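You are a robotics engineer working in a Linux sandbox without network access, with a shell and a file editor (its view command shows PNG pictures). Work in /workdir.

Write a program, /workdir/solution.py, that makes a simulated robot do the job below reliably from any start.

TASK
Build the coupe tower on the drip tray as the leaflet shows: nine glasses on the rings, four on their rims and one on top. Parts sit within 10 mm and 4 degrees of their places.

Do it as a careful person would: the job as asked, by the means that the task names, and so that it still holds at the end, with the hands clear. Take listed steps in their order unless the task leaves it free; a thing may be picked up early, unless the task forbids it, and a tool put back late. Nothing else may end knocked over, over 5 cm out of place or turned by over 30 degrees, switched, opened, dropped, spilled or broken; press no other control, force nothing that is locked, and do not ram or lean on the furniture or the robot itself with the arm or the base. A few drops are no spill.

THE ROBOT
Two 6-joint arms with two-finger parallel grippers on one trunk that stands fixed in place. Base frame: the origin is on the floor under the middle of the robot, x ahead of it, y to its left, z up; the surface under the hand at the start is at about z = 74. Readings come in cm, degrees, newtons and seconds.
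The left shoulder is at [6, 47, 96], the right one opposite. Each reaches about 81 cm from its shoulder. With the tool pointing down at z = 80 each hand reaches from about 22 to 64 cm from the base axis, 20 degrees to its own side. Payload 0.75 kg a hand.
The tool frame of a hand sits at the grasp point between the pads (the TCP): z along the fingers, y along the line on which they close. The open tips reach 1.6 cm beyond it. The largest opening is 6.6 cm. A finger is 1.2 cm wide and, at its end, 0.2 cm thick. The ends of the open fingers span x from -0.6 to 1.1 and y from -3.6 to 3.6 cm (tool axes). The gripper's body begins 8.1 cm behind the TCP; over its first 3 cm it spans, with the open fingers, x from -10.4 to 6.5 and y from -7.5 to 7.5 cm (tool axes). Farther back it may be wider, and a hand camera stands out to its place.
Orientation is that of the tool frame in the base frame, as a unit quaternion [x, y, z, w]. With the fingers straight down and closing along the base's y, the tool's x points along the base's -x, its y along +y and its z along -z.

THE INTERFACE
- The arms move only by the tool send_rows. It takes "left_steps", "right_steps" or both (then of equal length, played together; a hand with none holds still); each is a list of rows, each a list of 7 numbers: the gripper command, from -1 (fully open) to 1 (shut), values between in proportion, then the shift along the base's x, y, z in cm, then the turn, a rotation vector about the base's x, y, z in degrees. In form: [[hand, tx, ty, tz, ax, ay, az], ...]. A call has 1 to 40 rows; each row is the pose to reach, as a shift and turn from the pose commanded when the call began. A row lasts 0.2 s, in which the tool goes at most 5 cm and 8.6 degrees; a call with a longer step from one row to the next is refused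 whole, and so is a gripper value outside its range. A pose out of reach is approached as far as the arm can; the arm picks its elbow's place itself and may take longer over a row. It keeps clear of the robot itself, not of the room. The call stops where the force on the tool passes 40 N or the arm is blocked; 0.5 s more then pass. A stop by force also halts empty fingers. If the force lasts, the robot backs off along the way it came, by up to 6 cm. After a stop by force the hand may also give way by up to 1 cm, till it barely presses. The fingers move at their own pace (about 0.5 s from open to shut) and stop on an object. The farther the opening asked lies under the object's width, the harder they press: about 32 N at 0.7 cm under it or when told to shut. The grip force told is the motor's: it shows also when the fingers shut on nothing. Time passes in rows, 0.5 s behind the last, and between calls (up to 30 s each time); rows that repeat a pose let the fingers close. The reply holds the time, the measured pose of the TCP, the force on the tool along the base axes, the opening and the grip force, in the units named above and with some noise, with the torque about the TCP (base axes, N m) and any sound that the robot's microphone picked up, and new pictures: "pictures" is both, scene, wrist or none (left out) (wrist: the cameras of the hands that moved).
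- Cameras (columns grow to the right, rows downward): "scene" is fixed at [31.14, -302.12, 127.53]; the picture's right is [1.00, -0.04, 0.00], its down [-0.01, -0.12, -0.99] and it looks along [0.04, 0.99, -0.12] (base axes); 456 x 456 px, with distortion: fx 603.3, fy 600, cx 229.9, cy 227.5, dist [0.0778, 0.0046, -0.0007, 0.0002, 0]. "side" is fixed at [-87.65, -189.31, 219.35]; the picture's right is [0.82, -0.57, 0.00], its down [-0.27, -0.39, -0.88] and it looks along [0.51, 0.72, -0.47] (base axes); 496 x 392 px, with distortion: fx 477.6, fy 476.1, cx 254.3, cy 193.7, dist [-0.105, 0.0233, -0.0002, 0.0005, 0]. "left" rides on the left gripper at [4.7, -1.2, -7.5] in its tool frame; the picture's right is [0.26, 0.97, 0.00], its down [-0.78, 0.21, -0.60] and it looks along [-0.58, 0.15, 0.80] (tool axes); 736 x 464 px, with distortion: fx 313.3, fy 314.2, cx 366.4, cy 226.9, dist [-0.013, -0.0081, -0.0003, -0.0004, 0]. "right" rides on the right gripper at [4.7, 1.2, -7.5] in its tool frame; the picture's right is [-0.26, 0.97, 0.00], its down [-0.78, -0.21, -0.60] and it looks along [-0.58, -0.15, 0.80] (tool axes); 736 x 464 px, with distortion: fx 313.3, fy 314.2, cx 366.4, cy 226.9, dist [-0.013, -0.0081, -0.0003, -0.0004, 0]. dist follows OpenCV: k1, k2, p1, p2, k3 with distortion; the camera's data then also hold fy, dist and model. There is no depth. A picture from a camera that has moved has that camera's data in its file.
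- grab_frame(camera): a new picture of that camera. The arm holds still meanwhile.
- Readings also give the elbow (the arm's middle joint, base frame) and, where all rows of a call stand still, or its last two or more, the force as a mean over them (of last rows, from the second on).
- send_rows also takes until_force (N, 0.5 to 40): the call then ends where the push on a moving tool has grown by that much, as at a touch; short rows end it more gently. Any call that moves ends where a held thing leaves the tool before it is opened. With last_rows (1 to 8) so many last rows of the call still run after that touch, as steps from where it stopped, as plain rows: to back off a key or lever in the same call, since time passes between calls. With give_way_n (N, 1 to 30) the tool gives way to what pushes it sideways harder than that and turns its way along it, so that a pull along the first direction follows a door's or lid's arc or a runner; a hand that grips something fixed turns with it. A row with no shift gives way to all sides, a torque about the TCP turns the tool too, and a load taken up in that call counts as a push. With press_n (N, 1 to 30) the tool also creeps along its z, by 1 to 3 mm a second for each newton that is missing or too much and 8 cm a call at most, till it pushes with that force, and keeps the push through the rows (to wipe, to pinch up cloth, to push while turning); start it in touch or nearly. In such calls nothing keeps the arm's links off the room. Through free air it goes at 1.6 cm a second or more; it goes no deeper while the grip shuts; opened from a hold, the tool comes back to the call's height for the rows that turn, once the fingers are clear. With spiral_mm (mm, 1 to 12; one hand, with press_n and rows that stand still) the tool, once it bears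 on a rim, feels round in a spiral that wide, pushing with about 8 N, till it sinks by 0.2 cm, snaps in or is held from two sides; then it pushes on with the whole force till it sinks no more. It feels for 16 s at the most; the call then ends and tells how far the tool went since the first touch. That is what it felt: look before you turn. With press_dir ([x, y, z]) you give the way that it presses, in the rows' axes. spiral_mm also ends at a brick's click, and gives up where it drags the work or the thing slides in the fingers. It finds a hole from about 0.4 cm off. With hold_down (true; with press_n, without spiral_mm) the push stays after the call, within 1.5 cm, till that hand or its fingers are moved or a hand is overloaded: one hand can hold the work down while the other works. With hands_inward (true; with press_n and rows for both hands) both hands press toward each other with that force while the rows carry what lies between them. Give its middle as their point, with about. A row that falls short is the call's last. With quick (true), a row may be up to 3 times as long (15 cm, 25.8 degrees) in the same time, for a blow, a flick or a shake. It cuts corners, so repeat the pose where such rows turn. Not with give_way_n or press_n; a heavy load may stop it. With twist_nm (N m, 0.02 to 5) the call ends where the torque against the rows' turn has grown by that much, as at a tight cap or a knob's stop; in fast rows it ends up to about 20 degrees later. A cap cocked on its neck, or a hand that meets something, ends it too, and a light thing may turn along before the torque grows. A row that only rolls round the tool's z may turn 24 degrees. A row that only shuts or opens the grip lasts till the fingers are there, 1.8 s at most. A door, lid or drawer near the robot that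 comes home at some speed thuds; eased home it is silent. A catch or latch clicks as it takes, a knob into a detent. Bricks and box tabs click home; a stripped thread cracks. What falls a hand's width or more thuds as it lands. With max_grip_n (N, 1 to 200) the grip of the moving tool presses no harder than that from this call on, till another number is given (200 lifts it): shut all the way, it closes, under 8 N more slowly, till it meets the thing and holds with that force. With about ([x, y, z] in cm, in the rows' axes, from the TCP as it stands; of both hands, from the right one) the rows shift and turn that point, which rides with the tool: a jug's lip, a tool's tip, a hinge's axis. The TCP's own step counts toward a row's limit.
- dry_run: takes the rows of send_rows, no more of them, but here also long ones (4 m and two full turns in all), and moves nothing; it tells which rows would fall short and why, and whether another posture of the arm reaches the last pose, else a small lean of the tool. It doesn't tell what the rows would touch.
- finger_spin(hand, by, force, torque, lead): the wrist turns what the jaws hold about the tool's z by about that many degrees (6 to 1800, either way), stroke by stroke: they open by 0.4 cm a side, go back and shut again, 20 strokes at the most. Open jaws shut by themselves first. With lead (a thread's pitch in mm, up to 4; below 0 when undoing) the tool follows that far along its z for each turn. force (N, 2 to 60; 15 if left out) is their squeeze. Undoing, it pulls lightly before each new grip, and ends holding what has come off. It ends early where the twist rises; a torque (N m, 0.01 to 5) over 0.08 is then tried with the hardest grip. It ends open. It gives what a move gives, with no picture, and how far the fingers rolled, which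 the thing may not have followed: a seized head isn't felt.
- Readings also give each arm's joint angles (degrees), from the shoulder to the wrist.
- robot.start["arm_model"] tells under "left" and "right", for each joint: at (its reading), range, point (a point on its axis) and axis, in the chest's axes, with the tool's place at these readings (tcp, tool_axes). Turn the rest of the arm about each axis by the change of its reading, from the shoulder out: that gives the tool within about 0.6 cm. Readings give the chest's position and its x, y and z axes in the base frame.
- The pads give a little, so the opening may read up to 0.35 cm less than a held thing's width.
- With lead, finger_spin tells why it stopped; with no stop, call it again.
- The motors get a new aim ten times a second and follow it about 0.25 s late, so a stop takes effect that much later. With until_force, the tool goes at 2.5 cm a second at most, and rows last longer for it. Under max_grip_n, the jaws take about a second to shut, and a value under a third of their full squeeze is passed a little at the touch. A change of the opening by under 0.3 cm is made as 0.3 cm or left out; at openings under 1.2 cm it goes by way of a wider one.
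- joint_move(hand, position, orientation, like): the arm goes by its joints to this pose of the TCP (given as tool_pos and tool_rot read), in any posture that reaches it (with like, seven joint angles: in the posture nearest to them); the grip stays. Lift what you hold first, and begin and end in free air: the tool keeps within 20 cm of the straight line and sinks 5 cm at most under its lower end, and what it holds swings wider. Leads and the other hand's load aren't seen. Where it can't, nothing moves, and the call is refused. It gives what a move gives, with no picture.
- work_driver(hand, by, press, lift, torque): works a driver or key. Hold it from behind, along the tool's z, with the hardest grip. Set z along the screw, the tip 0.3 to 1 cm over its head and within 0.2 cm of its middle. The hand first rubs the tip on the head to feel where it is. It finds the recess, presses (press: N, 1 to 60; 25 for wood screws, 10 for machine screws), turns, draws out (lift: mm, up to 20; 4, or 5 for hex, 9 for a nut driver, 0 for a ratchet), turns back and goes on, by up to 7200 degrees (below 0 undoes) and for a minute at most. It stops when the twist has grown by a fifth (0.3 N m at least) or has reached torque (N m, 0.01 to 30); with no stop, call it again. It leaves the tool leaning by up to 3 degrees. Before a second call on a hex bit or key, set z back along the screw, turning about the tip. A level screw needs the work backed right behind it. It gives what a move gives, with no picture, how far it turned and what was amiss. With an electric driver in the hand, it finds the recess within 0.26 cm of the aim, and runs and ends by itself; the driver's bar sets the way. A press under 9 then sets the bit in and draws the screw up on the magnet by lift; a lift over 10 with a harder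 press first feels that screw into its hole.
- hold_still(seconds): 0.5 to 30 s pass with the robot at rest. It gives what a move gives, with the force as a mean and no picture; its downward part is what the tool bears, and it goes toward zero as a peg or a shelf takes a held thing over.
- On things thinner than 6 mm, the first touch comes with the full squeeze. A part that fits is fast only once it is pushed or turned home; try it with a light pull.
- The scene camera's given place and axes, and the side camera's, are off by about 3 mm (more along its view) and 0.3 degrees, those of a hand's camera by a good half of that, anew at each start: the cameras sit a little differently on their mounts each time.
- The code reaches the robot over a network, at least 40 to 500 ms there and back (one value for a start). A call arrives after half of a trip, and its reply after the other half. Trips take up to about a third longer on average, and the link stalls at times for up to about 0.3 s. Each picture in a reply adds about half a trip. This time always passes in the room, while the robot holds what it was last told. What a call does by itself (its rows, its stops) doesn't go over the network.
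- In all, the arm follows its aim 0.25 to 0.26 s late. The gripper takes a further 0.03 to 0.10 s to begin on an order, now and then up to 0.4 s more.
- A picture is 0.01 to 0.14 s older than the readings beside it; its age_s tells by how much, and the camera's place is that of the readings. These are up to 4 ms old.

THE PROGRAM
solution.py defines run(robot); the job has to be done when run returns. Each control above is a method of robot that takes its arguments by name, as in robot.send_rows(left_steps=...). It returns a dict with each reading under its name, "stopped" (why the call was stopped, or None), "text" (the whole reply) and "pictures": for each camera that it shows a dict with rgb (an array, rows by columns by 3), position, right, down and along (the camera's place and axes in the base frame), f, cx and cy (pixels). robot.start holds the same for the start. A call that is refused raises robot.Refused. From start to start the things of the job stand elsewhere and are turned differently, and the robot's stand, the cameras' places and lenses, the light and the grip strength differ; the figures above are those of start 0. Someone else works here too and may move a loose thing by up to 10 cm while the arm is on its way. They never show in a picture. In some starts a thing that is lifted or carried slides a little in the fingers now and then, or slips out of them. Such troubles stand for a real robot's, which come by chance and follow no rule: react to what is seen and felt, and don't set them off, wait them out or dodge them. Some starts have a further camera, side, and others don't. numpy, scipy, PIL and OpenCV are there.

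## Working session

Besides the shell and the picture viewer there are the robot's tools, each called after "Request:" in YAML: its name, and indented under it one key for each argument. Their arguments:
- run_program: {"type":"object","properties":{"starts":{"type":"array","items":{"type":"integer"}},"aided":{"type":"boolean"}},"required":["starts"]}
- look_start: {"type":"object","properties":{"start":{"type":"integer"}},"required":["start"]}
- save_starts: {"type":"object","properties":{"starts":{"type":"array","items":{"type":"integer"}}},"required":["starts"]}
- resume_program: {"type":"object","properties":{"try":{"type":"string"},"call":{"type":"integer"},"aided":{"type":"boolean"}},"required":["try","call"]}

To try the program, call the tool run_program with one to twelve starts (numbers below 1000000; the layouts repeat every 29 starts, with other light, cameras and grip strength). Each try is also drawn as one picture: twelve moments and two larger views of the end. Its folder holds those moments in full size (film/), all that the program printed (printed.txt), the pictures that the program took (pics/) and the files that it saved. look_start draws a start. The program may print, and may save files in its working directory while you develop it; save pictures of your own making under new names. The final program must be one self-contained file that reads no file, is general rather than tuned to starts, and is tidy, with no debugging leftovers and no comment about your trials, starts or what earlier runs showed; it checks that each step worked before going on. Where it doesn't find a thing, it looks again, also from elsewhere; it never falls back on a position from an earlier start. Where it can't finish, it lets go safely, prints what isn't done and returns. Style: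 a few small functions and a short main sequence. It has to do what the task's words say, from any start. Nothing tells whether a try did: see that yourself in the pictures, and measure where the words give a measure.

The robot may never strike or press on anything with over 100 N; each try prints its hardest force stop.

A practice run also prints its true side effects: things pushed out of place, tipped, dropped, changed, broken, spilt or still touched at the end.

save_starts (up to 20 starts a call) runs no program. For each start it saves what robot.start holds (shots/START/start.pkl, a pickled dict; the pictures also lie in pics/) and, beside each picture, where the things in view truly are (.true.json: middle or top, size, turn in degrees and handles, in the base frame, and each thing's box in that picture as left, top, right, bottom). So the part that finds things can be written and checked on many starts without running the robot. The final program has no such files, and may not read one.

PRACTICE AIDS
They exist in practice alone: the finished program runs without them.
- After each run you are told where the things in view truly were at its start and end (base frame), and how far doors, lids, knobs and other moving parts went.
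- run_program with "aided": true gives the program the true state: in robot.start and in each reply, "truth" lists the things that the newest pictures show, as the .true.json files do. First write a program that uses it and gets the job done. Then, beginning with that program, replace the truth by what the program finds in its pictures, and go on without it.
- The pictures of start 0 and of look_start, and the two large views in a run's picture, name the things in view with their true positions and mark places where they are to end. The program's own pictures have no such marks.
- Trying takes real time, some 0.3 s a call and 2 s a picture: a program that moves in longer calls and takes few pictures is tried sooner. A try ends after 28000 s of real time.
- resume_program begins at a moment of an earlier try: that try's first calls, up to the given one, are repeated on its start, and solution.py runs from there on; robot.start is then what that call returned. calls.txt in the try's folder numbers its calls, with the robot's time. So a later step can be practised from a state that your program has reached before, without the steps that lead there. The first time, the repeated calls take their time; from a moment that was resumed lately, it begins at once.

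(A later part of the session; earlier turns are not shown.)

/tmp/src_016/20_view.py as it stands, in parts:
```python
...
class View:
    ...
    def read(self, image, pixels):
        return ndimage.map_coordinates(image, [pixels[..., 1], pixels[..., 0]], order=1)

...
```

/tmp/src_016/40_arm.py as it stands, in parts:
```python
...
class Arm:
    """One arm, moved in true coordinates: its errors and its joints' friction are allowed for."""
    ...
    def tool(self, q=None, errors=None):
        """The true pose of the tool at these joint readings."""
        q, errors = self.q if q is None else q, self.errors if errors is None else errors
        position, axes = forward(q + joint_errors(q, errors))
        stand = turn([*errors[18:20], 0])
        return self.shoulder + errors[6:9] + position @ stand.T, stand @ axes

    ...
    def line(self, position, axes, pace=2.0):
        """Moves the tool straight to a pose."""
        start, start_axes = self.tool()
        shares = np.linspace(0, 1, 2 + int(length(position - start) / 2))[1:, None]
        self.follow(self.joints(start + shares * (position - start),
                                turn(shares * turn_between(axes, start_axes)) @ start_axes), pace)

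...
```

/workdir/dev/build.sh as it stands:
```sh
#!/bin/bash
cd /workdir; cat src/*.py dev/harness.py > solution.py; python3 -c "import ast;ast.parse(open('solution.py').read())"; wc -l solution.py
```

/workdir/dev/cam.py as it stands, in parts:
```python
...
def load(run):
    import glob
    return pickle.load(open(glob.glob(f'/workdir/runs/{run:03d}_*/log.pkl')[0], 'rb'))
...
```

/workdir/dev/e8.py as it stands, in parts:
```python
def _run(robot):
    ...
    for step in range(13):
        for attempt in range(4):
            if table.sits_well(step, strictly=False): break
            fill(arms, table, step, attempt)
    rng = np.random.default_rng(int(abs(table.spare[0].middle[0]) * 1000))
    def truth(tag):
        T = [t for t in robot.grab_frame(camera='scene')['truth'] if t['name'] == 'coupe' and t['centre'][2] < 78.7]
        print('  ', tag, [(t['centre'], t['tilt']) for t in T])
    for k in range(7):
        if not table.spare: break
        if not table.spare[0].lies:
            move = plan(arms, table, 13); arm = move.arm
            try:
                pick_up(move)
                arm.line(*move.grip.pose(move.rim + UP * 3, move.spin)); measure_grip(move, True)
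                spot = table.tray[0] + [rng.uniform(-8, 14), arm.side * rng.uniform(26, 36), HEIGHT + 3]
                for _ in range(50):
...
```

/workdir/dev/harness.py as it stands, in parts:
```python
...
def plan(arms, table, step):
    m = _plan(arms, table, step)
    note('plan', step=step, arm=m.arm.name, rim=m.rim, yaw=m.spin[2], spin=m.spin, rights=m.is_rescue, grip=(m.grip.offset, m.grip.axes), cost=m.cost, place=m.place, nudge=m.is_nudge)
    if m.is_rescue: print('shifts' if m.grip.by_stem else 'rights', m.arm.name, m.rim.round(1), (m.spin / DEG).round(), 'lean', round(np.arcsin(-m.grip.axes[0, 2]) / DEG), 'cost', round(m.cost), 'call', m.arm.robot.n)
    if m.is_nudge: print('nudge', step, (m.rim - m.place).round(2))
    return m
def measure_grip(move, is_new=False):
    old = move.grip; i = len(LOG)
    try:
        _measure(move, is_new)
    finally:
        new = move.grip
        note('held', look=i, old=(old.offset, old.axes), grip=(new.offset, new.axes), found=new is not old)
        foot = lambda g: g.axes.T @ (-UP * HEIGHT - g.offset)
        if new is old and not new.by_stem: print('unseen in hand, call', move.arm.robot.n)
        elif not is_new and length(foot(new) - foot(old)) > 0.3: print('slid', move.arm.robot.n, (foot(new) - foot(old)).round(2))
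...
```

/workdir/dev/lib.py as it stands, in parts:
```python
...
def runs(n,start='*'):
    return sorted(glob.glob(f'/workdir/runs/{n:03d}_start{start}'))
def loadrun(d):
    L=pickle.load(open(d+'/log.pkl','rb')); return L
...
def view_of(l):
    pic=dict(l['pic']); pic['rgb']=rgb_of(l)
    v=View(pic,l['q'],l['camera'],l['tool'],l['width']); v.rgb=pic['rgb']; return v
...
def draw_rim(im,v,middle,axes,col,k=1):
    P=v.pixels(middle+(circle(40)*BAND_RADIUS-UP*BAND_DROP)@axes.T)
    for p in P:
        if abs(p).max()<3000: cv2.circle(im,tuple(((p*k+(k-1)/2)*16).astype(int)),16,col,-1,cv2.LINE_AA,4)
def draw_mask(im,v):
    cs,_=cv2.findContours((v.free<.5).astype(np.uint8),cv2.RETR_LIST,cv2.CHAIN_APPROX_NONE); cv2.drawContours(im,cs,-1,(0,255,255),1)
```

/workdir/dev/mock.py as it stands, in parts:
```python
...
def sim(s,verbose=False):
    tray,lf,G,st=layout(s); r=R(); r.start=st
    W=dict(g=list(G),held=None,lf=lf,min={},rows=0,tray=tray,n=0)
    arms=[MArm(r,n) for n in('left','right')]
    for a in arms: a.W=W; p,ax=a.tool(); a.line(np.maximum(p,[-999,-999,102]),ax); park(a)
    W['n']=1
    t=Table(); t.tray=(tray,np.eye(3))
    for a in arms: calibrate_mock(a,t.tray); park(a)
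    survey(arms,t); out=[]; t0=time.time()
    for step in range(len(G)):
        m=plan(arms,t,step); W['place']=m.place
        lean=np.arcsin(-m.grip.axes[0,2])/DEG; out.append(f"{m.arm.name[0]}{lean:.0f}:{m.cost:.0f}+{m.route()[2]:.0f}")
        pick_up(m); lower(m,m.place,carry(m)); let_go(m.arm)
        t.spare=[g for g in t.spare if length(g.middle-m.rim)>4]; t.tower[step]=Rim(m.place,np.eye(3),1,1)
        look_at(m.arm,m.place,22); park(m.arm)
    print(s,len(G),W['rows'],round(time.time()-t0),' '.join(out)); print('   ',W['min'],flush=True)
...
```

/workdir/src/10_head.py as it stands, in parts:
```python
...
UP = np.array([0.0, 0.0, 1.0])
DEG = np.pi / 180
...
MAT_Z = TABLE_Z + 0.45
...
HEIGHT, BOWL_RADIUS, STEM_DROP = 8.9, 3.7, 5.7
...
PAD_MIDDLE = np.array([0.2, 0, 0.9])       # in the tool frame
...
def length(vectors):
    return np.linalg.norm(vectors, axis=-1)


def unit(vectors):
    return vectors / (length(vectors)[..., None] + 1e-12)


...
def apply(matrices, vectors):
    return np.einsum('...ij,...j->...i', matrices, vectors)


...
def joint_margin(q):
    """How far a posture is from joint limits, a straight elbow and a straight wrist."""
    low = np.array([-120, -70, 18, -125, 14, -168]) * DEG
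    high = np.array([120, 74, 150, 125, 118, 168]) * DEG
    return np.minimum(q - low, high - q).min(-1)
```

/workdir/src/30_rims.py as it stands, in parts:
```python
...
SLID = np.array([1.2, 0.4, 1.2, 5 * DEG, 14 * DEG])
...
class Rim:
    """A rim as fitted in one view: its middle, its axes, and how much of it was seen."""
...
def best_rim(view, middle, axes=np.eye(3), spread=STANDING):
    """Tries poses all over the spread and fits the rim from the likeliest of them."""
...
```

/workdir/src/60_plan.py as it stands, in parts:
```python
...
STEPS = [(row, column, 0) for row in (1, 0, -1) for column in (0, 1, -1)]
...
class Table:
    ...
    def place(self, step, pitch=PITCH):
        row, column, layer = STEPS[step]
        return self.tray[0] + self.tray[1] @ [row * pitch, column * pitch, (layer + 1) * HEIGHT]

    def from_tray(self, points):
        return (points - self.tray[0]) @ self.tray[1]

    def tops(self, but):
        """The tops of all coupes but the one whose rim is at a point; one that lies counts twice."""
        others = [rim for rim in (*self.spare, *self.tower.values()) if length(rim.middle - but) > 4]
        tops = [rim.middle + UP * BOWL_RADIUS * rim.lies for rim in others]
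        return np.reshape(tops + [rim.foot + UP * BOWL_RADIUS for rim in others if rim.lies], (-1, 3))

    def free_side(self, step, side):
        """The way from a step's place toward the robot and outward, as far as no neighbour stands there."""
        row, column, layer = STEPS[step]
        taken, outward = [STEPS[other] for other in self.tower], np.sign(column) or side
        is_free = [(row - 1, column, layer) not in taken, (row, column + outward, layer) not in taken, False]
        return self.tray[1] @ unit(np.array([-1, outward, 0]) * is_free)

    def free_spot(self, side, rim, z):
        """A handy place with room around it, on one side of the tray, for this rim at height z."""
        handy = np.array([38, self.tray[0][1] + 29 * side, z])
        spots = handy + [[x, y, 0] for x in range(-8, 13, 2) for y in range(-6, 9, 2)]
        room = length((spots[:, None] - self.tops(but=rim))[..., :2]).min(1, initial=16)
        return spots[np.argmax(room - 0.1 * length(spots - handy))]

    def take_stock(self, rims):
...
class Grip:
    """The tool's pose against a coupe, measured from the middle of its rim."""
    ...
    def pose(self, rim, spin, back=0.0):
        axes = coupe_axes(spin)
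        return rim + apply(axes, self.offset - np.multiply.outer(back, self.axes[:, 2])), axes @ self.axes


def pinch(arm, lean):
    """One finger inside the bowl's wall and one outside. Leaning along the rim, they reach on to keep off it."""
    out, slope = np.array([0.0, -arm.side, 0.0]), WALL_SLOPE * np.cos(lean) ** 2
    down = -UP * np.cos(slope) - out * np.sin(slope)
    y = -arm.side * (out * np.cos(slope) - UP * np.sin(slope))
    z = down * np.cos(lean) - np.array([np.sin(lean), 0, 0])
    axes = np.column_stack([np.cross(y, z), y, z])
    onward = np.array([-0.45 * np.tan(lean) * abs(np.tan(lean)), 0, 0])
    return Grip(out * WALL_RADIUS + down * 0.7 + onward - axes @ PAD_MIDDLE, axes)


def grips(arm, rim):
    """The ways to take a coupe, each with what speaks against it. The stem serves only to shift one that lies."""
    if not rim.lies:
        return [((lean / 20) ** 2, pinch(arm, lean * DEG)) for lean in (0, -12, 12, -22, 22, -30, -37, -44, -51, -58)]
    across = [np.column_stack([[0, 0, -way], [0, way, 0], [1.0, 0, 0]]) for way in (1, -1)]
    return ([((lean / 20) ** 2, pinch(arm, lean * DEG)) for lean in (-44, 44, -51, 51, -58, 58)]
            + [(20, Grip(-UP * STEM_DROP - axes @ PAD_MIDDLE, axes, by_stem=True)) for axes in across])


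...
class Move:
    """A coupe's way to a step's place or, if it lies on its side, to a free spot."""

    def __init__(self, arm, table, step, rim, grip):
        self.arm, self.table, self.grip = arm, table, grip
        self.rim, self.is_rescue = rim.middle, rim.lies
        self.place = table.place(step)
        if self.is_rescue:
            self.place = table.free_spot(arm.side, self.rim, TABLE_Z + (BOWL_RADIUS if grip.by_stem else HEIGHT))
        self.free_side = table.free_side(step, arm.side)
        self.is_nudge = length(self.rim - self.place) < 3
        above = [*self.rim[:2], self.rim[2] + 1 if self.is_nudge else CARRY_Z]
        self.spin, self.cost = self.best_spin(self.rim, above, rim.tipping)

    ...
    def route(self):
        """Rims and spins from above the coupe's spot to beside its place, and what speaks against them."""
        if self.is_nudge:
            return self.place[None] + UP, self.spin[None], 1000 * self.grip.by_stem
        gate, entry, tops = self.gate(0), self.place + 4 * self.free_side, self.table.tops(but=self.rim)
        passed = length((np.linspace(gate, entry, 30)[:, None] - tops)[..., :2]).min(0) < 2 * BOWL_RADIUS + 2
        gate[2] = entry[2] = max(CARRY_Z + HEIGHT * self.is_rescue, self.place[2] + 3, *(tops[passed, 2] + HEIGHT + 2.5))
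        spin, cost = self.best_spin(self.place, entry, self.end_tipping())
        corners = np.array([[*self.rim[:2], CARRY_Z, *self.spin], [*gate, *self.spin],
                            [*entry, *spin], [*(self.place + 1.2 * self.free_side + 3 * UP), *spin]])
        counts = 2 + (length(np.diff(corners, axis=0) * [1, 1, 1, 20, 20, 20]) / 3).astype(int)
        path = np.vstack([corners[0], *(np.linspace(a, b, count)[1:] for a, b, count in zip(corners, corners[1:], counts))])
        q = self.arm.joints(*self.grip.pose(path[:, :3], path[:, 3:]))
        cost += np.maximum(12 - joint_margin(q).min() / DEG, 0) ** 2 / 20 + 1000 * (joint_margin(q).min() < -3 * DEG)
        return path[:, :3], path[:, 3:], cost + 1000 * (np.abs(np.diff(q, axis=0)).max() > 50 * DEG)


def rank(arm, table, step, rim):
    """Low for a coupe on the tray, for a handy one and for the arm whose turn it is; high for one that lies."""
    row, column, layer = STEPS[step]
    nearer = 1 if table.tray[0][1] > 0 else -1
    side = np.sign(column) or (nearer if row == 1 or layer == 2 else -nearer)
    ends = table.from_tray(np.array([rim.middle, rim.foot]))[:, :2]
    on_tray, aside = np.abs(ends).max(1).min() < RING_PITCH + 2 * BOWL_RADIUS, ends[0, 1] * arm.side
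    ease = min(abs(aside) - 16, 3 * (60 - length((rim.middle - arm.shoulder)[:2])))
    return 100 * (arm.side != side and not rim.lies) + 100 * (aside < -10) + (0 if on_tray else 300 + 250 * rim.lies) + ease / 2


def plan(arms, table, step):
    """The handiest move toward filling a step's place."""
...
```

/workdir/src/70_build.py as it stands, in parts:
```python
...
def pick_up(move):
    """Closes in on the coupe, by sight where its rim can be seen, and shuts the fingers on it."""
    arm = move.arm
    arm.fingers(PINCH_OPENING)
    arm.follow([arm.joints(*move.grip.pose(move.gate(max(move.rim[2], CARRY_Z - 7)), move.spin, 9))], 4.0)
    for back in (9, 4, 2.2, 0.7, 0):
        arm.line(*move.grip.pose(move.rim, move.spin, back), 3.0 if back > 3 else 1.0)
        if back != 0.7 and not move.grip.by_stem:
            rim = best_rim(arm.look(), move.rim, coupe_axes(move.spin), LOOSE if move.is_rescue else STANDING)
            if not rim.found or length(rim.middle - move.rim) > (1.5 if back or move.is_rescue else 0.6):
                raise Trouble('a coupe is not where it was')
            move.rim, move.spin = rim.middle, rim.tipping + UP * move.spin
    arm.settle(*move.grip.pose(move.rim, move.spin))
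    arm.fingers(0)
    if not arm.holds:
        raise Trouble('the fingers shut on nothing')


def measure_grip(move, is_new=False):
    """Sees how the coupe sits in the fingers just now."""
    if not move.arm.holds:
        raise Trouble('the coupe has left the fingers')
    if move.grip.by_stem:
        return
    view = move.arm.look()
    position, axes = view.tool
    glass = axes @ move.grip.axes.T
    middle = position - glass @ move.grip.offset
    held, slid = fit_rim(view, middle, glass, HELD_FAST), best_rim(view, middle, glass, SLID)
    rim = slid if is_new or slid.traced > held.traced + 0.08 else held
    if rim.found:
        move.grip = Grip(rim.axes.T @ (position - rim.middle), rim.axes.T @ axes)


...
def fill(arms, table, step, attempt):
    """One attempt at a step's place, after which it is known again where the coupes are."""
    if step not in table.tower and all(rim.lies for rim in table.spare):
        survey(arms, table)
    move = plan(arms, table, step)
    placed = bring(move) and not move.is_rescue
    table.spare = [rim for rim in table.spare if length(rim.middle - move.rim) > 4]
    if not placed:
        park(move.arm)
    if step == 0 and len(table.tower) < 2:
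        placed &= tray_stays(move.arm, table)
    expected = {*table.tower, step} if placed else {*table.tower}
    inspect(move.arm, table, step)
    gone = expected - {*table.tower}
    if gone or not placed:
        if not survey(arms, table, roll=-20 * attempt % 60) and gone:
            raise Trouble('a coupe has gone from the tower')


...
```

View /workdir/dev/v.png

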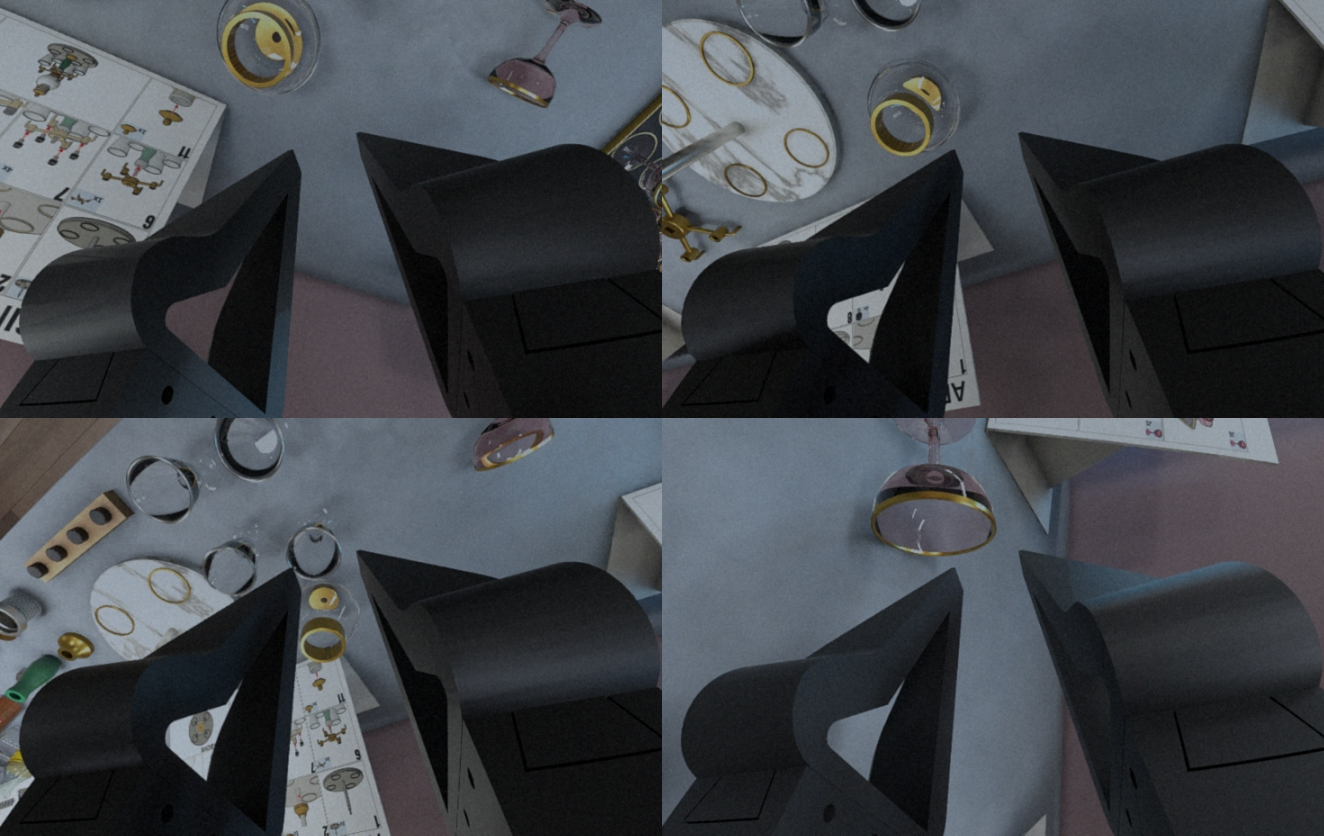

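```bash
cd /workdir/dev; cat /tmp/bash_jobs.1000/9f4b09df090e/stdout; timeout 300 python3 - <<'E'
from lib import *
st={}; ims=[]
for d in runs(19):
    L=loadrun(d)
    for l in L:
        if l['kind']=='plan': lean=(bool(l['rights']),round(np.arcsin(-l['grip'][1][0,2])/DEG)); k=0
        if l['kind']=='held' and lean[1]!=-90:
            st.setdefault(lean,[]).append(l['found']); k+=1
            if not l['found'] and k==2 and len(ims)<4 and L[l['look']]['kind']=='look':
                v=view_of(L[l['look']]); off,ax=l['old']; g=v.tool[1]@ax.T; mid=v.tool[0]-g@off
                r=best_rim(v,mid,g,SLID); print(lean,round(r.in_view,2),round(r.traced,2)); im=v.rgb.copy(); draw_rim(im,v,mid,g,(0,255,0)); draw_mask(im,v); ims.append(im)
    del L
for k in sorted(st): print(k,len(st[k]),np.mean(st[k]).round(2))
L=loadrun(runs(19,22)[0]); S=[l for l in L if l['kind']=='look' and 'survey' in l['by']][:12]
tr=[l for l in L if l['kind']=='tray'][0]['tray']; c=np.array([tr[0][0]-35,tr[0][1]-70,74.0]); acc=0; n=0
for l in S:
    v=view_of(l); P=[v.plan(v.rgb[...,k].astype(np.float32),c,(300,560),0.25) for k in range(3)]; w=P[0][1][...,None]; acc=acc+np.stack([p[0] for p in P],-1)*w; n=n+w
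im=(acc/np.maximum(n,1)).astype(np.uint8).copy()
for x in range(-30,40,10): cv2.putText(im,str(x),(0,int((x+35)*4)+4),0,.4,(255,255,0)); cv2.line(im,(25,(x+35)*4),(45,(x+35)*4),(255,255,0))
from PIL import Image
top=np.hstack(ims[:2]); Image.fromarray(np.vstack([top,cv2.resize(im,(1472,789))])).save('v3.png')
E
```

```text
(False, -51) 0.5 0.14
(False, -44) 0.55 0.28
(False, -51) 0.53 0.11
(False, -51) 0.59 0.21
(False, -51) 78 0.41
(False, -44) 152 0.97
(False, -37) 24 1.0
(False, -30) 3 1.0
(False, -12) 11 1.0
(False, 0) 1 1.0
(True, 44) 42 1.0
```

View /workdir/dev/v3.png

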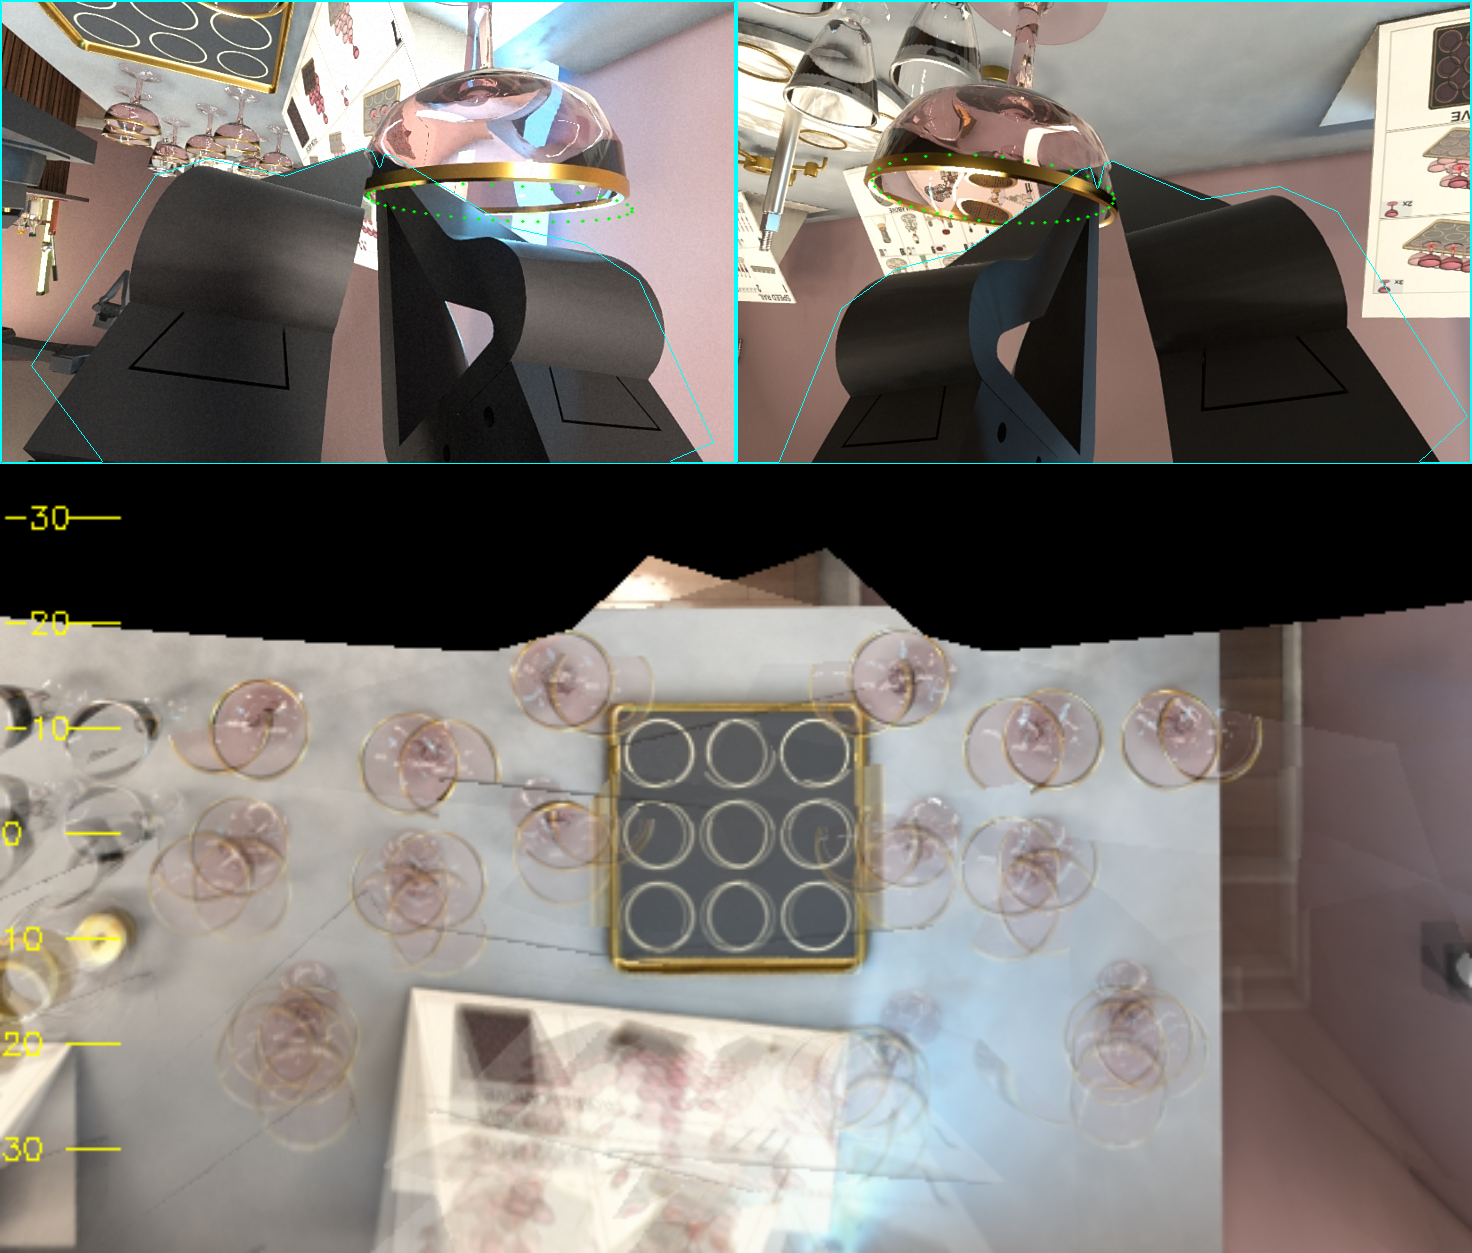

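```bash
cd /workdir; cp -r src /tmp/src_019; python3 - <<'E'
def sub(f,a,b):
    s=open(f).read(); assert s.count(a)==1,(f,a,s.count(a)); open(f,'w').write(s.replace(a,b))
P='src/60_plan.py'; B='src/70_build.py'
sub(P,'''    def free_side(self''','''    def side(self, step):
        """The side whose arm should fill a step's place; the middle ones are shared out."""
        row, column, layer = STEPS[step]
        nearer = 1 if self.tray[0][1] > 0 else -1
        return np.sign(column) or (nearer if row == 1 or layer == 2 else -nearer)

    def free_side(self''')
sub(P,'''        handy = np.array([38, self.tray[0][1] + 29 * side, z])
        spots = handy + [[x, y, 0] for x in range(-8, 13, 2) for y in range(-6, 9, 2)]
        room = length((spots[:, None] - self.tops(but=rim))[..., :2]).min(1, initial=16)
        return spots[np.argmax(room - 0.1 * length(spots - handy))]
''','''        spots = np.array([[x, y * side, z - MAT_Z] for x in range(-12, 9, 2) for y in range(23, 38, 2)])
        spots, handy = self.tray[0] + spots @ self.tray[1].T, [38, self.tray[0][1] + 29 * side, z]
        return spots[np.argmax(self.room(spots, rim) - 0.1 * length(spots - handy))]
''')
sub(P,'''    def side(self, step):''','''    def room(self, points, but):
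        """How far it is from points to the nearest coupe, up to what is ample."""
        return length((points[..., None, :] - self.tops(but))[..., :2]).min(-1, initial=16)

    def side(self, step):''')
sub(P,'''        return rim + apply(axes, self.offset - np.multiply.outer(back, self.axes[:, 2])), axes @ self.axes
''','''        return rim + apply(axes, self.offset - np.multiply.outer(back, self.axes[:, 2])), axes @ self.axes

    def shows_rim(self, arm, back=0.0):
        """Whether the hand's camera looks into the bowl steeply enough to measure the rim."""
        return unit(self.offset + self.axes @ (arm.mount[0] - [0, 0, back]))[2] > 0.18
''')
sub(P,'WALL_SLOPE * np.cos(lean) ** 2','WALL_SLOPE * np.cos(lean)')
sub(P,'''    if not rim.lies:
        return [((lean / 20) ** 2, pinch(arm, lean * DEG)) for lean in (0, -12, 12, -22, 22, -30, -37, -44, -51, -58)]
    across = [np.column_stack([[0, 0, -way], [0, way, 0], [1.0, 0, 0]]) for way in (1, -1)]
    return ([((lean / 20) ** 2, pinch(arm, lean * DEG)) for lean in (-44, 44, -51, 51, -58, 58)]
            + [(20, Grip(-UP * STEM_DROP - axes @ PAD_MIDDLE, axes, by_stem=True)) for axes in across])
''','''    leans = (-44, 44, -51, 51, -58, 58) if rim.lies else (0, -12, 12, -22, 22, -30, -37, -44, -51, -58)
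    across = [np.column_stack([[0, 0, -way], [0, way, 0], [1.0, 0, 0]]) for way in (1, -1) if rim.lies]
    return ([((lean / 20) ** 2 + 40 * (abs(lean) > 40), pinch(arm, lean * DEG)) for lean in leans]
            + [(60, Grip(-UP * STEM_DROP - axes @ PAD_MIDDLE, axes, by_stem=True)) for axes in across])
''')
sub(P,'''    """A coupe's way to a step's place or, if it lies on its side, to a free spot."""''','''    """A coupe's way to a step's place or, in a grip that leans too far for that, to a free spot."""''')
sub(P,'''        self.rim, self.is_rescue = rim.middle, rim.lies
''','''        self.rim, self.lies, self.is_detour = rim.middle, rim.lies, -grip.axes[2, 2] < np.cos(41 * DEG)
''')
sub(P,'        if self.is_rescue:','        if self.is_detour:')
sub(P,'CARRY_Z + HEIGHT * self.is_rescue','CARRY_Z + HEIGHT * self.lies')
sub(P,'''            return self.place[None] + UP, self.spin[None], 1000 * self.grip.by_stem
''','''            return self.place[None] + UP, self.spin[None], 1000 * self.is_detour
''')
sub(P,'''        return path[:, :3], path[:, 3:], cost + 1000''','''        cost += 1000 * (self.is_detour and self.table.room(self.place, self.rim) < 8.5 + 4.5 * self.grip.by_stem)
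        return path[:, :3], path[:, 3:], cost + 1000''')
sub(P,'''    """Low for a coupe on the tray, for a handy one and for the arm whose turn it is; high for one that lies."""
    row, column, layer = STEPS[step]
    nearer = 1 if table.tray[0][1] > 0 else -1
    side = np.sign(column) or (nearer if row == 1 or layer == 2 else -nearer)
''','''    """Low for a coupe on the tray, for a handy one and for the arm whose turn it is."""
''')
sub(P,'100 * (arm.side != side and not rim.lies) + 100 * (aside < -10) + (0 if on_tray else 300 + 250 * rim.lies) + ease / 2','100 * (arm.side != table.side(step)) + 100 * (aside < -10) + 300 * (not on_tray) + ease / 2')
sub(B,'if back != 0.7 and not move.grip.by_stem:','if back != 0.7 and move.grip.shows_rim(arm, back):')
sub(B,'LOOSE if move.is_rescue else','LOOSE if move.lies else')
sub(B,'(1.5 if back or move.is_rescue else 0.6)','(1.5 if back or move.lies else 0.6)')
sub(B,'''    if move.grip.by_stem:
        return''','''    if not move.grip.shows_rim(move.arm):
        return''')
sub(B,'''    if step not in table.tower and all(rim.lies for rim in table.spare):
''','''    at_hand = [rim for rim in table.spare if table.from_tray(rim.middle)[1] * table.side(step) > 0 and not rim.lies]
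    if step not in table.tower and not at_hand:
''')
sub(B,'and not move.is_rescue','and not move.is_detour')
H='dev/harness.py'
sub(H,"rights=m.is_rescue","rights=m.lies, detour=m.is_detour")
sub(H,"if m.is_rescue: print('shifts' if m.grip.by_stem else 'rights'","if m.is_detour: print('shifts' if m.grip.by_stem else 'rights' if m.lies else 'fetches'")
sub(H,"if new is old and not new.by_stem:","if new is old and new.shows_rim(move.arm):")
M='dev/mock.py'
sub(M,"    for step in range(len(G)):\n        m=plan","    while len(t.tower)<len(G):\n        step=len(t.tower); assert len(out)<20; m=plan")
sub(M,"t.tower[step]=Rim(m.place,np.eye(3),1,1)\n","t.tower.update({} if m.is_detour else {step:Rim(m.place,np.eye(3),1,1)}); t.spare+=[Rim(m.place,np.eye(3),1,1)]*int(m.is_detour)\n")
E
grep -n "is_rescue" src/*.py dev/harness.py dev/mock*.py
cat > dev/msum.py <<'E'
import sys
T=open(sys.argv[1]).read().splitlines()
for a,b in zip(T,T[1:]+['']):
    if a.startswith(' '): continue
    if not b.startswith('    {'): print(a); continue
    d=eval(b); lim=dict(tip=1.4,body=3,leaf=3,trunk=2,joint=6,gleaf=2.5,glass=1.8); w=a.split()
    print(w[0],[f'{i}{x}' for i,x in enumerate(w[4:]) if sum(map(float,x.split(':')[1].split('+')))>9 or abs(float(x[1:].split(':')[0]))>35],{k:v for k,v in d.items() if v[0]<lim[k]})
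E
cd dev; seq 0 28 | xargs -P 2 -n 1 python3 mock.py > /tmp/mock_all.txt 2>&1; python3 msum.py /tmp/mock_all.txt | grep -v "\[\] {}"; (python3 mock2.py 1 100 > /tmp/m1.txt 2>&1 &  python3 mock2.py 2 100 > /tmp/m2.txt 2>&1; wait); cut -c1-200 /tmp/m1.txt /tmp/m2.txt
```

```text
0 ['3r-30:13+2', '11l-37:19+3'] {'body': (2.9, 'pick_up', 3), 'gleaf': (2.3, 'carry', 3)}
2 ['5r22:12+1'] {}
5 ['7l12:9+1'] {}
6 ['2r-37:12+2', '13l-37:40+5'] {'leaf': (2.4, 'pick_up', 13), 'joint': (3.9, 'carry', 13)}
11 ['13l-37:19+2'] {}
12 ['4l12:10+1'] {}
16 [] {'tip': (1.3, 'pick_up', 5)}
22 ['0l-37:11+10'] {'body': (2.9, 'pick_up', 3), 'joint': (4.4, 'pick_up', 0), 'gleaf': (0.0, 'carry', 0)}
25 [] {'joint': (5.2, 'sim', 0)}
28 ['6r22:11+1'] {}
5 [ 40.3 -26.1] rel [  1.8 -28.1] h 152 r lean 44 cost 3+10 {'joint': (0.1, 'carry')}
9 [ 40.8 -31.3] rel [  2.3 -28.3] h 28 r lean -58 cost 4+9 {'joint': (2.4, 'carry')}
11 [61.5 41.9] rel [18.  39.9] h 114 l lean 58 cost 20+6 {'floor': (0.7, 'pick_up')}
12 [ 37.7 -24.7] rel [ -5.8 -26.7] h 33 r lean -58 cost 2+12 {'joint': (0.2, 'carry')}
28 [26.7 -6.5] rel [-16.8  -8.5] h 90 l lean 44 cost 44+3 {'hand': (1.3, 'pick_up'), 'trunk': (0.2, 'pick_up')}
11 [71.4 27.3] rel [27.9 25.3] h 50 STEM l 28+0 l lean 44 cost 2+3 {'joint': (1.3, 'pick_up')}
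16 [65.7 37.3] rel [27.2 40.3] h 108 STEM l 85+0 l lean 44 cost 2+3 {'leaf': (0.2, 'pick_up')}
28 [63.9 38.8] rel [20.4 36.8] h 255 l lean -44 cost 21+3 
0 [69.8 34.1] rel [21.3 27.1] h 207 l lean 44 cost 29+4 {'leaf': (0.0, 'pick_up')}
26 [64.7 41.6] rel [21.2 39.6] h 113 l lean 58 cost 27+6 {'floor': (0.8, 'pick_up')}
no plan 0 stems 44 of 100
21 [31.  40.2] rel [-7.5 38.2] h 228 l lean 44 cost 3+11 {'joint': (-0.1, 'carry')}
13 [63.2 24.1] rel [19.7 22.1] h 318 STEM l 11+0 l lean 44 cost 3+3 {'leaf': (1.1, 'pick_up')}
18 [62.3 30.7] rel [23.8 33.7] h 55 l lean 58 cost 22+12 {'joint': (2.8, 'pick_up')}
5 [57.9 32.1] rel [19.4 30.1] h 39 l lean 51 cost 15+5 
2 [22.   8.3] rel [-16.5  11.3] h 217 STEM l 15+0 l lean 44 cost 2+3 {'hand': (1.3, 'pick_up')}
24 [ 56.6 -44.6] rel [ 18.1 -41.6] h 61 r lean 58 cost 30+11 
19 [67.3 28.8] rel [18.8 21.8] h 269 STEM l 2+0 l lean 44 cost 4+3 {'gleaf': (0.5, 'carry')}
no plan 0 stems 66 of 100
```

```bash
cd /workdir/dev; python3 - <<'E'
from lib import *
st=pickle.load(open('../shots/0/start.pkl','rb')); m=st['arm_model']['left']; print(m['at'],m['range'])
class R: start=st
a=Arm(R,'left'); print(a.q/DEG, st['left_joint angles'])
E
```

```text
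[31.35, -4.06, 0.0, 94.8, 0.1, 89.65, 31.32] [[-175.0, 175.0], [-104.0, 70.0], [0.0, 0.0], [2.0, 178.0], [-175.0, 175.0], [-105.0, 126.0], [-175.0, 175.0]]
[-31.35   7.15  83.53  -0.08  89.67 -31.35] [31.3, -4.1, 0.0, 94.8, 0.1, 89.6, 31.3]
```

```bash
cd /workdir; python3 - <<'E'
def sub(f,a,b):
    s=open(f).read(); assert s.count(a)==1,(f,a,s.count(a)); open(f,'w').write(s.replace(a,b))
P='src/60_plan.py'
sub('src/10_head.py','[120, 74, 150, 125, 118, 168]','[120, 78, 150, 125, 120, 168]')
sub(P,'+ 40 * (abs(lean) > 40), pinch','+ 15 * (abs(lean) > 40), pinch')
sub(P,'[(60, Grip(','[(30, Grip(')
sub(P,'''    return 100 * (arm.side != table.side(step)) + 100 * (aside < -10) + 300 * (not on_tray) + ease / 2''','''    return 100 * (arm.side != table.side(step)) + 100 * (aside < -10) + 300 * (not on_tray) + 30 * rim.lies + ease / 2''')
sub(P,'''"""Low for a coupe on the tray, for a handy one and for the arm whose turn it is."""''','''"""Low for a coupe on the tray, for one that stands handy and for the arm whose turn it is."""''')
E
cd dev; seq 0 28 | xargs -P 2 -n 1 python3 mock.py > /tmp/mock_all.txt 2>&1; python3 msum.py /tmp/mock_all.txt | grep -v "\[\] {}"; (python3 mock2.py 1 100 > /tmp/m1.txt 2>&1 &  python3 mock2.py 2 100 > /tmp/m2.txt 2>&1; wait); cut -c1-200 /tmp/m1.txt /tmp/m2.txt
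```

```text
0 ['3r-30:12+2', '11l-37:18+3'] {'body': (2.9, 'pick_up', 3), 'gleaf': (2.3, 'carry', 3)}
2 ['5r-37:8+2'] {}
5 ['7l12:9+1'] {}
6 ['2r-37:10+2', '13l-37:35+5'] {'leaf': (2.4, 'pick_up', 13), 'joint': (3.9, 'carry', 13)}
11 ['11l-37:18+3'] {}
12 ['4l12:10+1'] {}
16 [] {'tip': (1.3, 'pick_up', 5)}
22 ['0l-37:9+6'] {'joint': (4.8, 'carry', 0), 'gleaf': (0.0, 'carry', 0)}
25 [] {'joint': (5.2, 'sim', 0)}
28 ['6r22:11+1'] {}
5 [ 40.3 -26.1] rel [  1.8 -28.1] h 152 r lean 44 cost 3+8 {'joint': (2.1, 'carry')}
11 [61.5 41.9] rel [18.  39.9] h 114 l lean 58 cost 20+6 {'floor': (0.7, 'pick_up')}
12 [ 37.7 -24.7] rel [ -5.8 -26.7] h 33 r lean -58 cost 2+10 {'joint': (2.2, 'carry')}
28 [26.7 -6.5] rel [-16.8  -8.5] h 90 l lean 44 cost 44+3 {'hand': (1.3, 'pick_up'), 'trunk': (0.2, 'pick_up')}
11 [71.4 27.3] rel [27.9 25.3] h 50 STEM l 28+0 l lean 44 cost 2+3 {'joint': (1.3, 'pick_up')}
16 [65.7 37.3] rel [27.2 40.3] h 108 STEM l 84+0 l lean 44 cost 2+3 {'leaf': (0.2, 'pick_up')}
28 [63.9 38.8] rel [20.4 36.8] h 255 l lean -44 cost 21+3 
0 [69.8 34.1] rel [21.3 27.1] h 207 l lean 44 cost 28+3 {'leaf': (0.0, 'pick_up')}
26 [64.7 41.6] rel [21.2 39.6] h 113 l lean 58 cost 27+6 {'floor': (0.8, 'pick_up')}
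no plan 0 stems 51 of 100
21 [31.  40.2] rel [-7.5 38.2] h 228 l lean 44 cost 3+8 {'joint': (1.9, 'carry')}
13 [63.2 24.1] rel [19.7 22.1] h 318 STEM l 12+1 l lean 44 cost 3+3 {'leaf': (0.9, 'pick_up')}
18 [62.3 30.7] rel [23.8 33.7] h 55 l lean 58 cost 17+12 
5 [57.9 32.1] rel [19.4 30.1] h 39 l lean 51 cost 10+5 
2 [22.   8.3] rel [-16.5  11.3] h 217 STEM l 15+0 l lean 44 cost 2+3 {'hand': (1.3, 'pick_up')}
24 [ 56.6 -44.6] rel [ 18.1 -41.6] h 61 r lean 44 cost 40+3 
19 [67.3 28.8] rel [18.8 21.8] h 269 STEM l 2+0 l lean 44 cost 4+3 {'gleaf': (0.5, 'carry')}
no plan 0 stems 71 of 100
```

```bash
cd /workdir; cat > dev/e11.py <<'E'

_grips, _plan2, WANT, DONE = grips, plan, [None], set()
def grips(arm, rim):
    if rim.lies or WANT[0] is None: return _grips(arm, rim)
    return [(abs(np.arcsin(-g.axes[0, 2]) / DEG - WANT[0]) * 3, g) for c, g in _grips(arm, rim)]
def plan(arms, table, step):
    WANT[0] = (-51, -58, -44)[step % 3] if 7 <= step < 13 and step not in DONE else None
    DONE.add(step)
    return _plan2(arms, table, step)
E
dev/build.sh; cat dev/e8.py dev/e11.py >> solution.py; sed -i 's/for k in range(7):/for k in range(4):/' solution.py
```

```text
1111 solution.py
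```

Request:
run_program:
  starts: [22,6]
  aided: true

```text
start 22: the program ran to its end; ended at 1223 s after 1035 calls; force stops 0; side effects: none; picture: runs/020_start22/film.png
truly, at the start (base frame, cm): coupe middle [38.4, 20.0, 78.4], turned 87.0 degrees; coupe middle [53.1, 20.4, 78.4], turned 79.0 degrees; coupe middle [68.6, 38.8, 78.4], turned 149.0 degrees; coupe middle [42.9, 31.3, 78.4], turned 90.0 degrees; coupe middle [54.9, 30.9, 78.4], turned 76.0 degrees; coupe middle [71.4, 18.4, 78.4], turned 4.0 degrees; coupe middle [42.5, 42.8, 78.4], turned -123.0 degrees; coupe middle [38.4, -16.7, 78.4], turned 84.0 degrees; coupe middle [51.1, -16.7, 78.4], turned 79.0 degrees; coupe middle [53.1, -43.4, 78.4], turned -163.0 degrees; coupe middle [44.4, -28.0, 78.4], turned 66.0 degrees; coupe middle [68.2, -38.8, 78.4], turned -82.0 degrees; coupe middle [41.4, -41.9, 78.4], turned 83.0 degrees; coupe middle [55.7, -29.0, 78.4], turned 89.0 degrees; drip tray middle [53.5, 2.0, 74.8], turned -90.0 degrees; absinthe glass middle [41.7, -52.5, 79.0], turned 90.0 degrees
truly, at the end (base frame, cm): coupe middle [53.7, 9.5, 78.9], turned 52.0 degrees; coupe middle [45.7, 10.1, 78.9], turned 44.0 degrees; coupe middle [61.6, 9.9, 78.9], turned 129.0 degrees; coupe middle [49.7, 5.9, 87.8], turned 12.0 degrees; coupe middle [57.6, 5.9, 87.8], turned -22.0 degrees; coupe middle [61.6, 2.1, 78.9], turned -13.0 degrees; coupe middle [72.0, 41.0, 77.3], turned 150.0 degrees; coupe middle [53.4, 2.1, 78.9], turned 129.0 degrees; coupe middle [53.5, -5.8, 78.9], turned 137.0 degrees; coupe middle [49.5, -2.0, 87.8], turned -50.0 degrees; coupe middle [45.8, 1.9, 78.9], turned 148.0 degrees; coupe middle [61.3, -5.6, 78.9], turned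 -49.0 degrees; coupe middle [57.4, -2.0, 87.8], turned -94.0 degrees; coupe middle [45.6, -5.8, 78.9], turned 138.0 degrees; absinthe glass middle [41.7, -52.5, 79.0], turned 90.0 degrees; absinthe glass middle [51.2, -52.5, 79.0], turned 90.0 degrees
survey 12 views 14 spare
fetches left [53.2 18.9 82.9] [ 0.  0. -3.] lean -44 cost 3 call 305
survey 12 views 7 spare
fetches right [ 56.1 -30.5  82.7] [-0.  0. -3.] lean -44 cost 3 call 402
survey 12 views 6 spare
fetches left [55.  29.4 82.8] [ 0.  0. 29.] lean -51 cost 4 call 501
survey 12 views 5 spare
fetches right [ 41.9 -43.6  82.7] [ -0.   0. -30.] lean -58 cost 5 call 587
survey 12 views 4 spare
fetches left [43.  29.8 82.7] [ 0.  0. -4.] lean -44 cost 3 call 674
survey 12 views 3 spare
fetches right [ 53.6 -45.   82.7] [  0.   0. -19.] lean -51 cost 4 call 767
survey 12 views 2 spare
   dropped [([65.0, 36.0, 77.3], 85)]
survey 12 views 1 spare ('lying', [62.5, 38.3, 77.7], 0.32)
rights left [62.5 38.3 77.7] [124.  85. -51.] lean 51 cost 2 call 902
   moved True width 0.71 [([40.9, 30.6, 78.4], 0)]
survey 12 views 1 spare
   dropped [([72.0, 41.0, 77.3], 85)]
survey 12 views 1 spare ('lying', [76.0, 41.6, 77.7], 0.24)
no coupe can be brought to the next place
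survey 12 views 1 spare ('lying', [76.0, 41.6, 77.7], 0.23)
Not done no coupe can be brought to the next place
SCORE 14 worst 10.43 tilt 85 tray [53.5, 2.0, 74.8]

start 6: the program crashed; ended at 1300 s after 858 calls; force stops 0; side effects: none; picture: runs/020_start6/film.png
truly, at the start (base frame, cm): coupe middle [34.9, 28.0, 78.4], turned 99.0 degrees; coupe middle [56.8, 45.7, 78.4], turned 159.0 degrees; coupe middle [57.2, 25.0, 78.4], turned 90.0 degrees; coupe middle [45.6, 25.6, 78.4], turned 85.0 degrees; coupe middle [57.6, 35.1, 78.4], turned 90.0 degrees; coupe middle [77.0, 38.8, 78.4], turned -5.0 degrees; coupe middle [38.8, 45.6, 78.4], turned -87.0 degrees; coupe middle [37.0, -10.9, 78.4], turned 90.0 degrees; coupe middle [51.7, -11.7, 78.4], turned 89.0 degrees; coupe middle [54.6, -31.5, 78.4], turned -99.0 degrees; coupe middle [39.7, -20.0, 78.4], turned 180.0 degrees; coupe middle [51.3, -21.7, 78.4], turned 90.0 degrees; coupe middle [72.2, -26.8, 78.4], turned -152.0 degrees; coupe middle [34.7, -38.0, 78.4], turned 73.0 degrees; drip tray middle [48.5, 7.0, 74.8], turned -90.0 degrees; tower leaflet middle [75.1, 8.1, 87.3], turned -94.0 degrees
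truly, at the end (base frame, cm): coupe middle [48.4, 15.1, 78.9], turned 77.0 degrees; coupe middle [44.5, 11.2, 87.8], turned 99.0 degrees; coupe middle [56.6, 7.3, 78.9], turned 27.0 degrees; coupe middle [56.5, 15.0, 78.9], turned 46.0 degrees; coupe middle [40.6, 15.0, 78.9], turned 34.0 degrees; coupe middle [77.0, 38.8, 78.4], turned -5.0 degrees; coupe middle [52.6, 10.8, 87.8], turned 177.0 degrees; coupe middle [48.5, 7.1, 78.9], turned 135.0 degrees; coupe middle [48.5, -0.6, 78.9], turned 111.0 degrees; coupe middle [52.5, 3.1, 87.8], turned 54.0 degrees; coupe middle [40.4, 6.9, 78.9], turned -105.0 degrees; coupe middle [40.5, -0.8, 78.9], turned 142.0 degrees; coupe middle [56.3, -0.7, 78.9], turned -163.0 degrees; coupe middle [44.5, 3.0, 87.8], turned -173.0 degrees; absinthe glass middle [36.7, -47.5, 79.0], turned 90.0 degrees; absinthe glass middle [46.2, -47.5, 79.0], turned 90.0 degrees
survey 12 views 14 spare
fetches left [57.3 36.2 82.8] [ 0.  0. 16.] lean -58 cost 5 call 307
survey 12 views 7 spare
fetches right [ 51.9 -20.8  82.8] [0. 0. 2.] lean -44 cost 3 call 400
survey 12 views 6 spare
fetches left [38.3 46.4 82.6] [ 0.  0. 34.] lean -51 cost 4 call 501
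Trying again: the left arm stopped: stopped in row 5 (left hand): the held thing left the tool; the commanded pose is now the measured one.
survey 12 views 5 spare
fetches right [ 55.4 -30.5  82.8] [ 0.  0. -9.] lean -58 cost 5 call 584
survey 12 views 4 spare
fetches left [56.3 46.8 82.8] [ 0.  0. 21.] lean -44 cost 3 call 671
survey 12 views 3 spare
fetches right [ 35.5 -37.2  82.7] [ -0.   0. -31.] lean -51 cost 4 call 766
survey 12 views 2 spare
SCORE 14 worst 10.51 tilt 0 tray [48.5, 7.0, 74.8]
Traceback (most recent call last):
  File "solution.py", line 1065, in run
    _run(Spy(robot))
    ~~~~^^^^^^^^^^^^
  File "solution.py", line 1127, in _run
    move = plan(arms, table, 13); arm = move.arm
  File "solution.py", line 1155, in plan
    return _plan2(arms, table, step)
  File "solution.py", line 1076, in plan
    m = _plan(arms, table, step)
  File "solution.py", line 819, in plan
    raise Trouble('no coupe can be brought to the next place')
<run_path>.Trouble: no coupe can be brought to the next place
```

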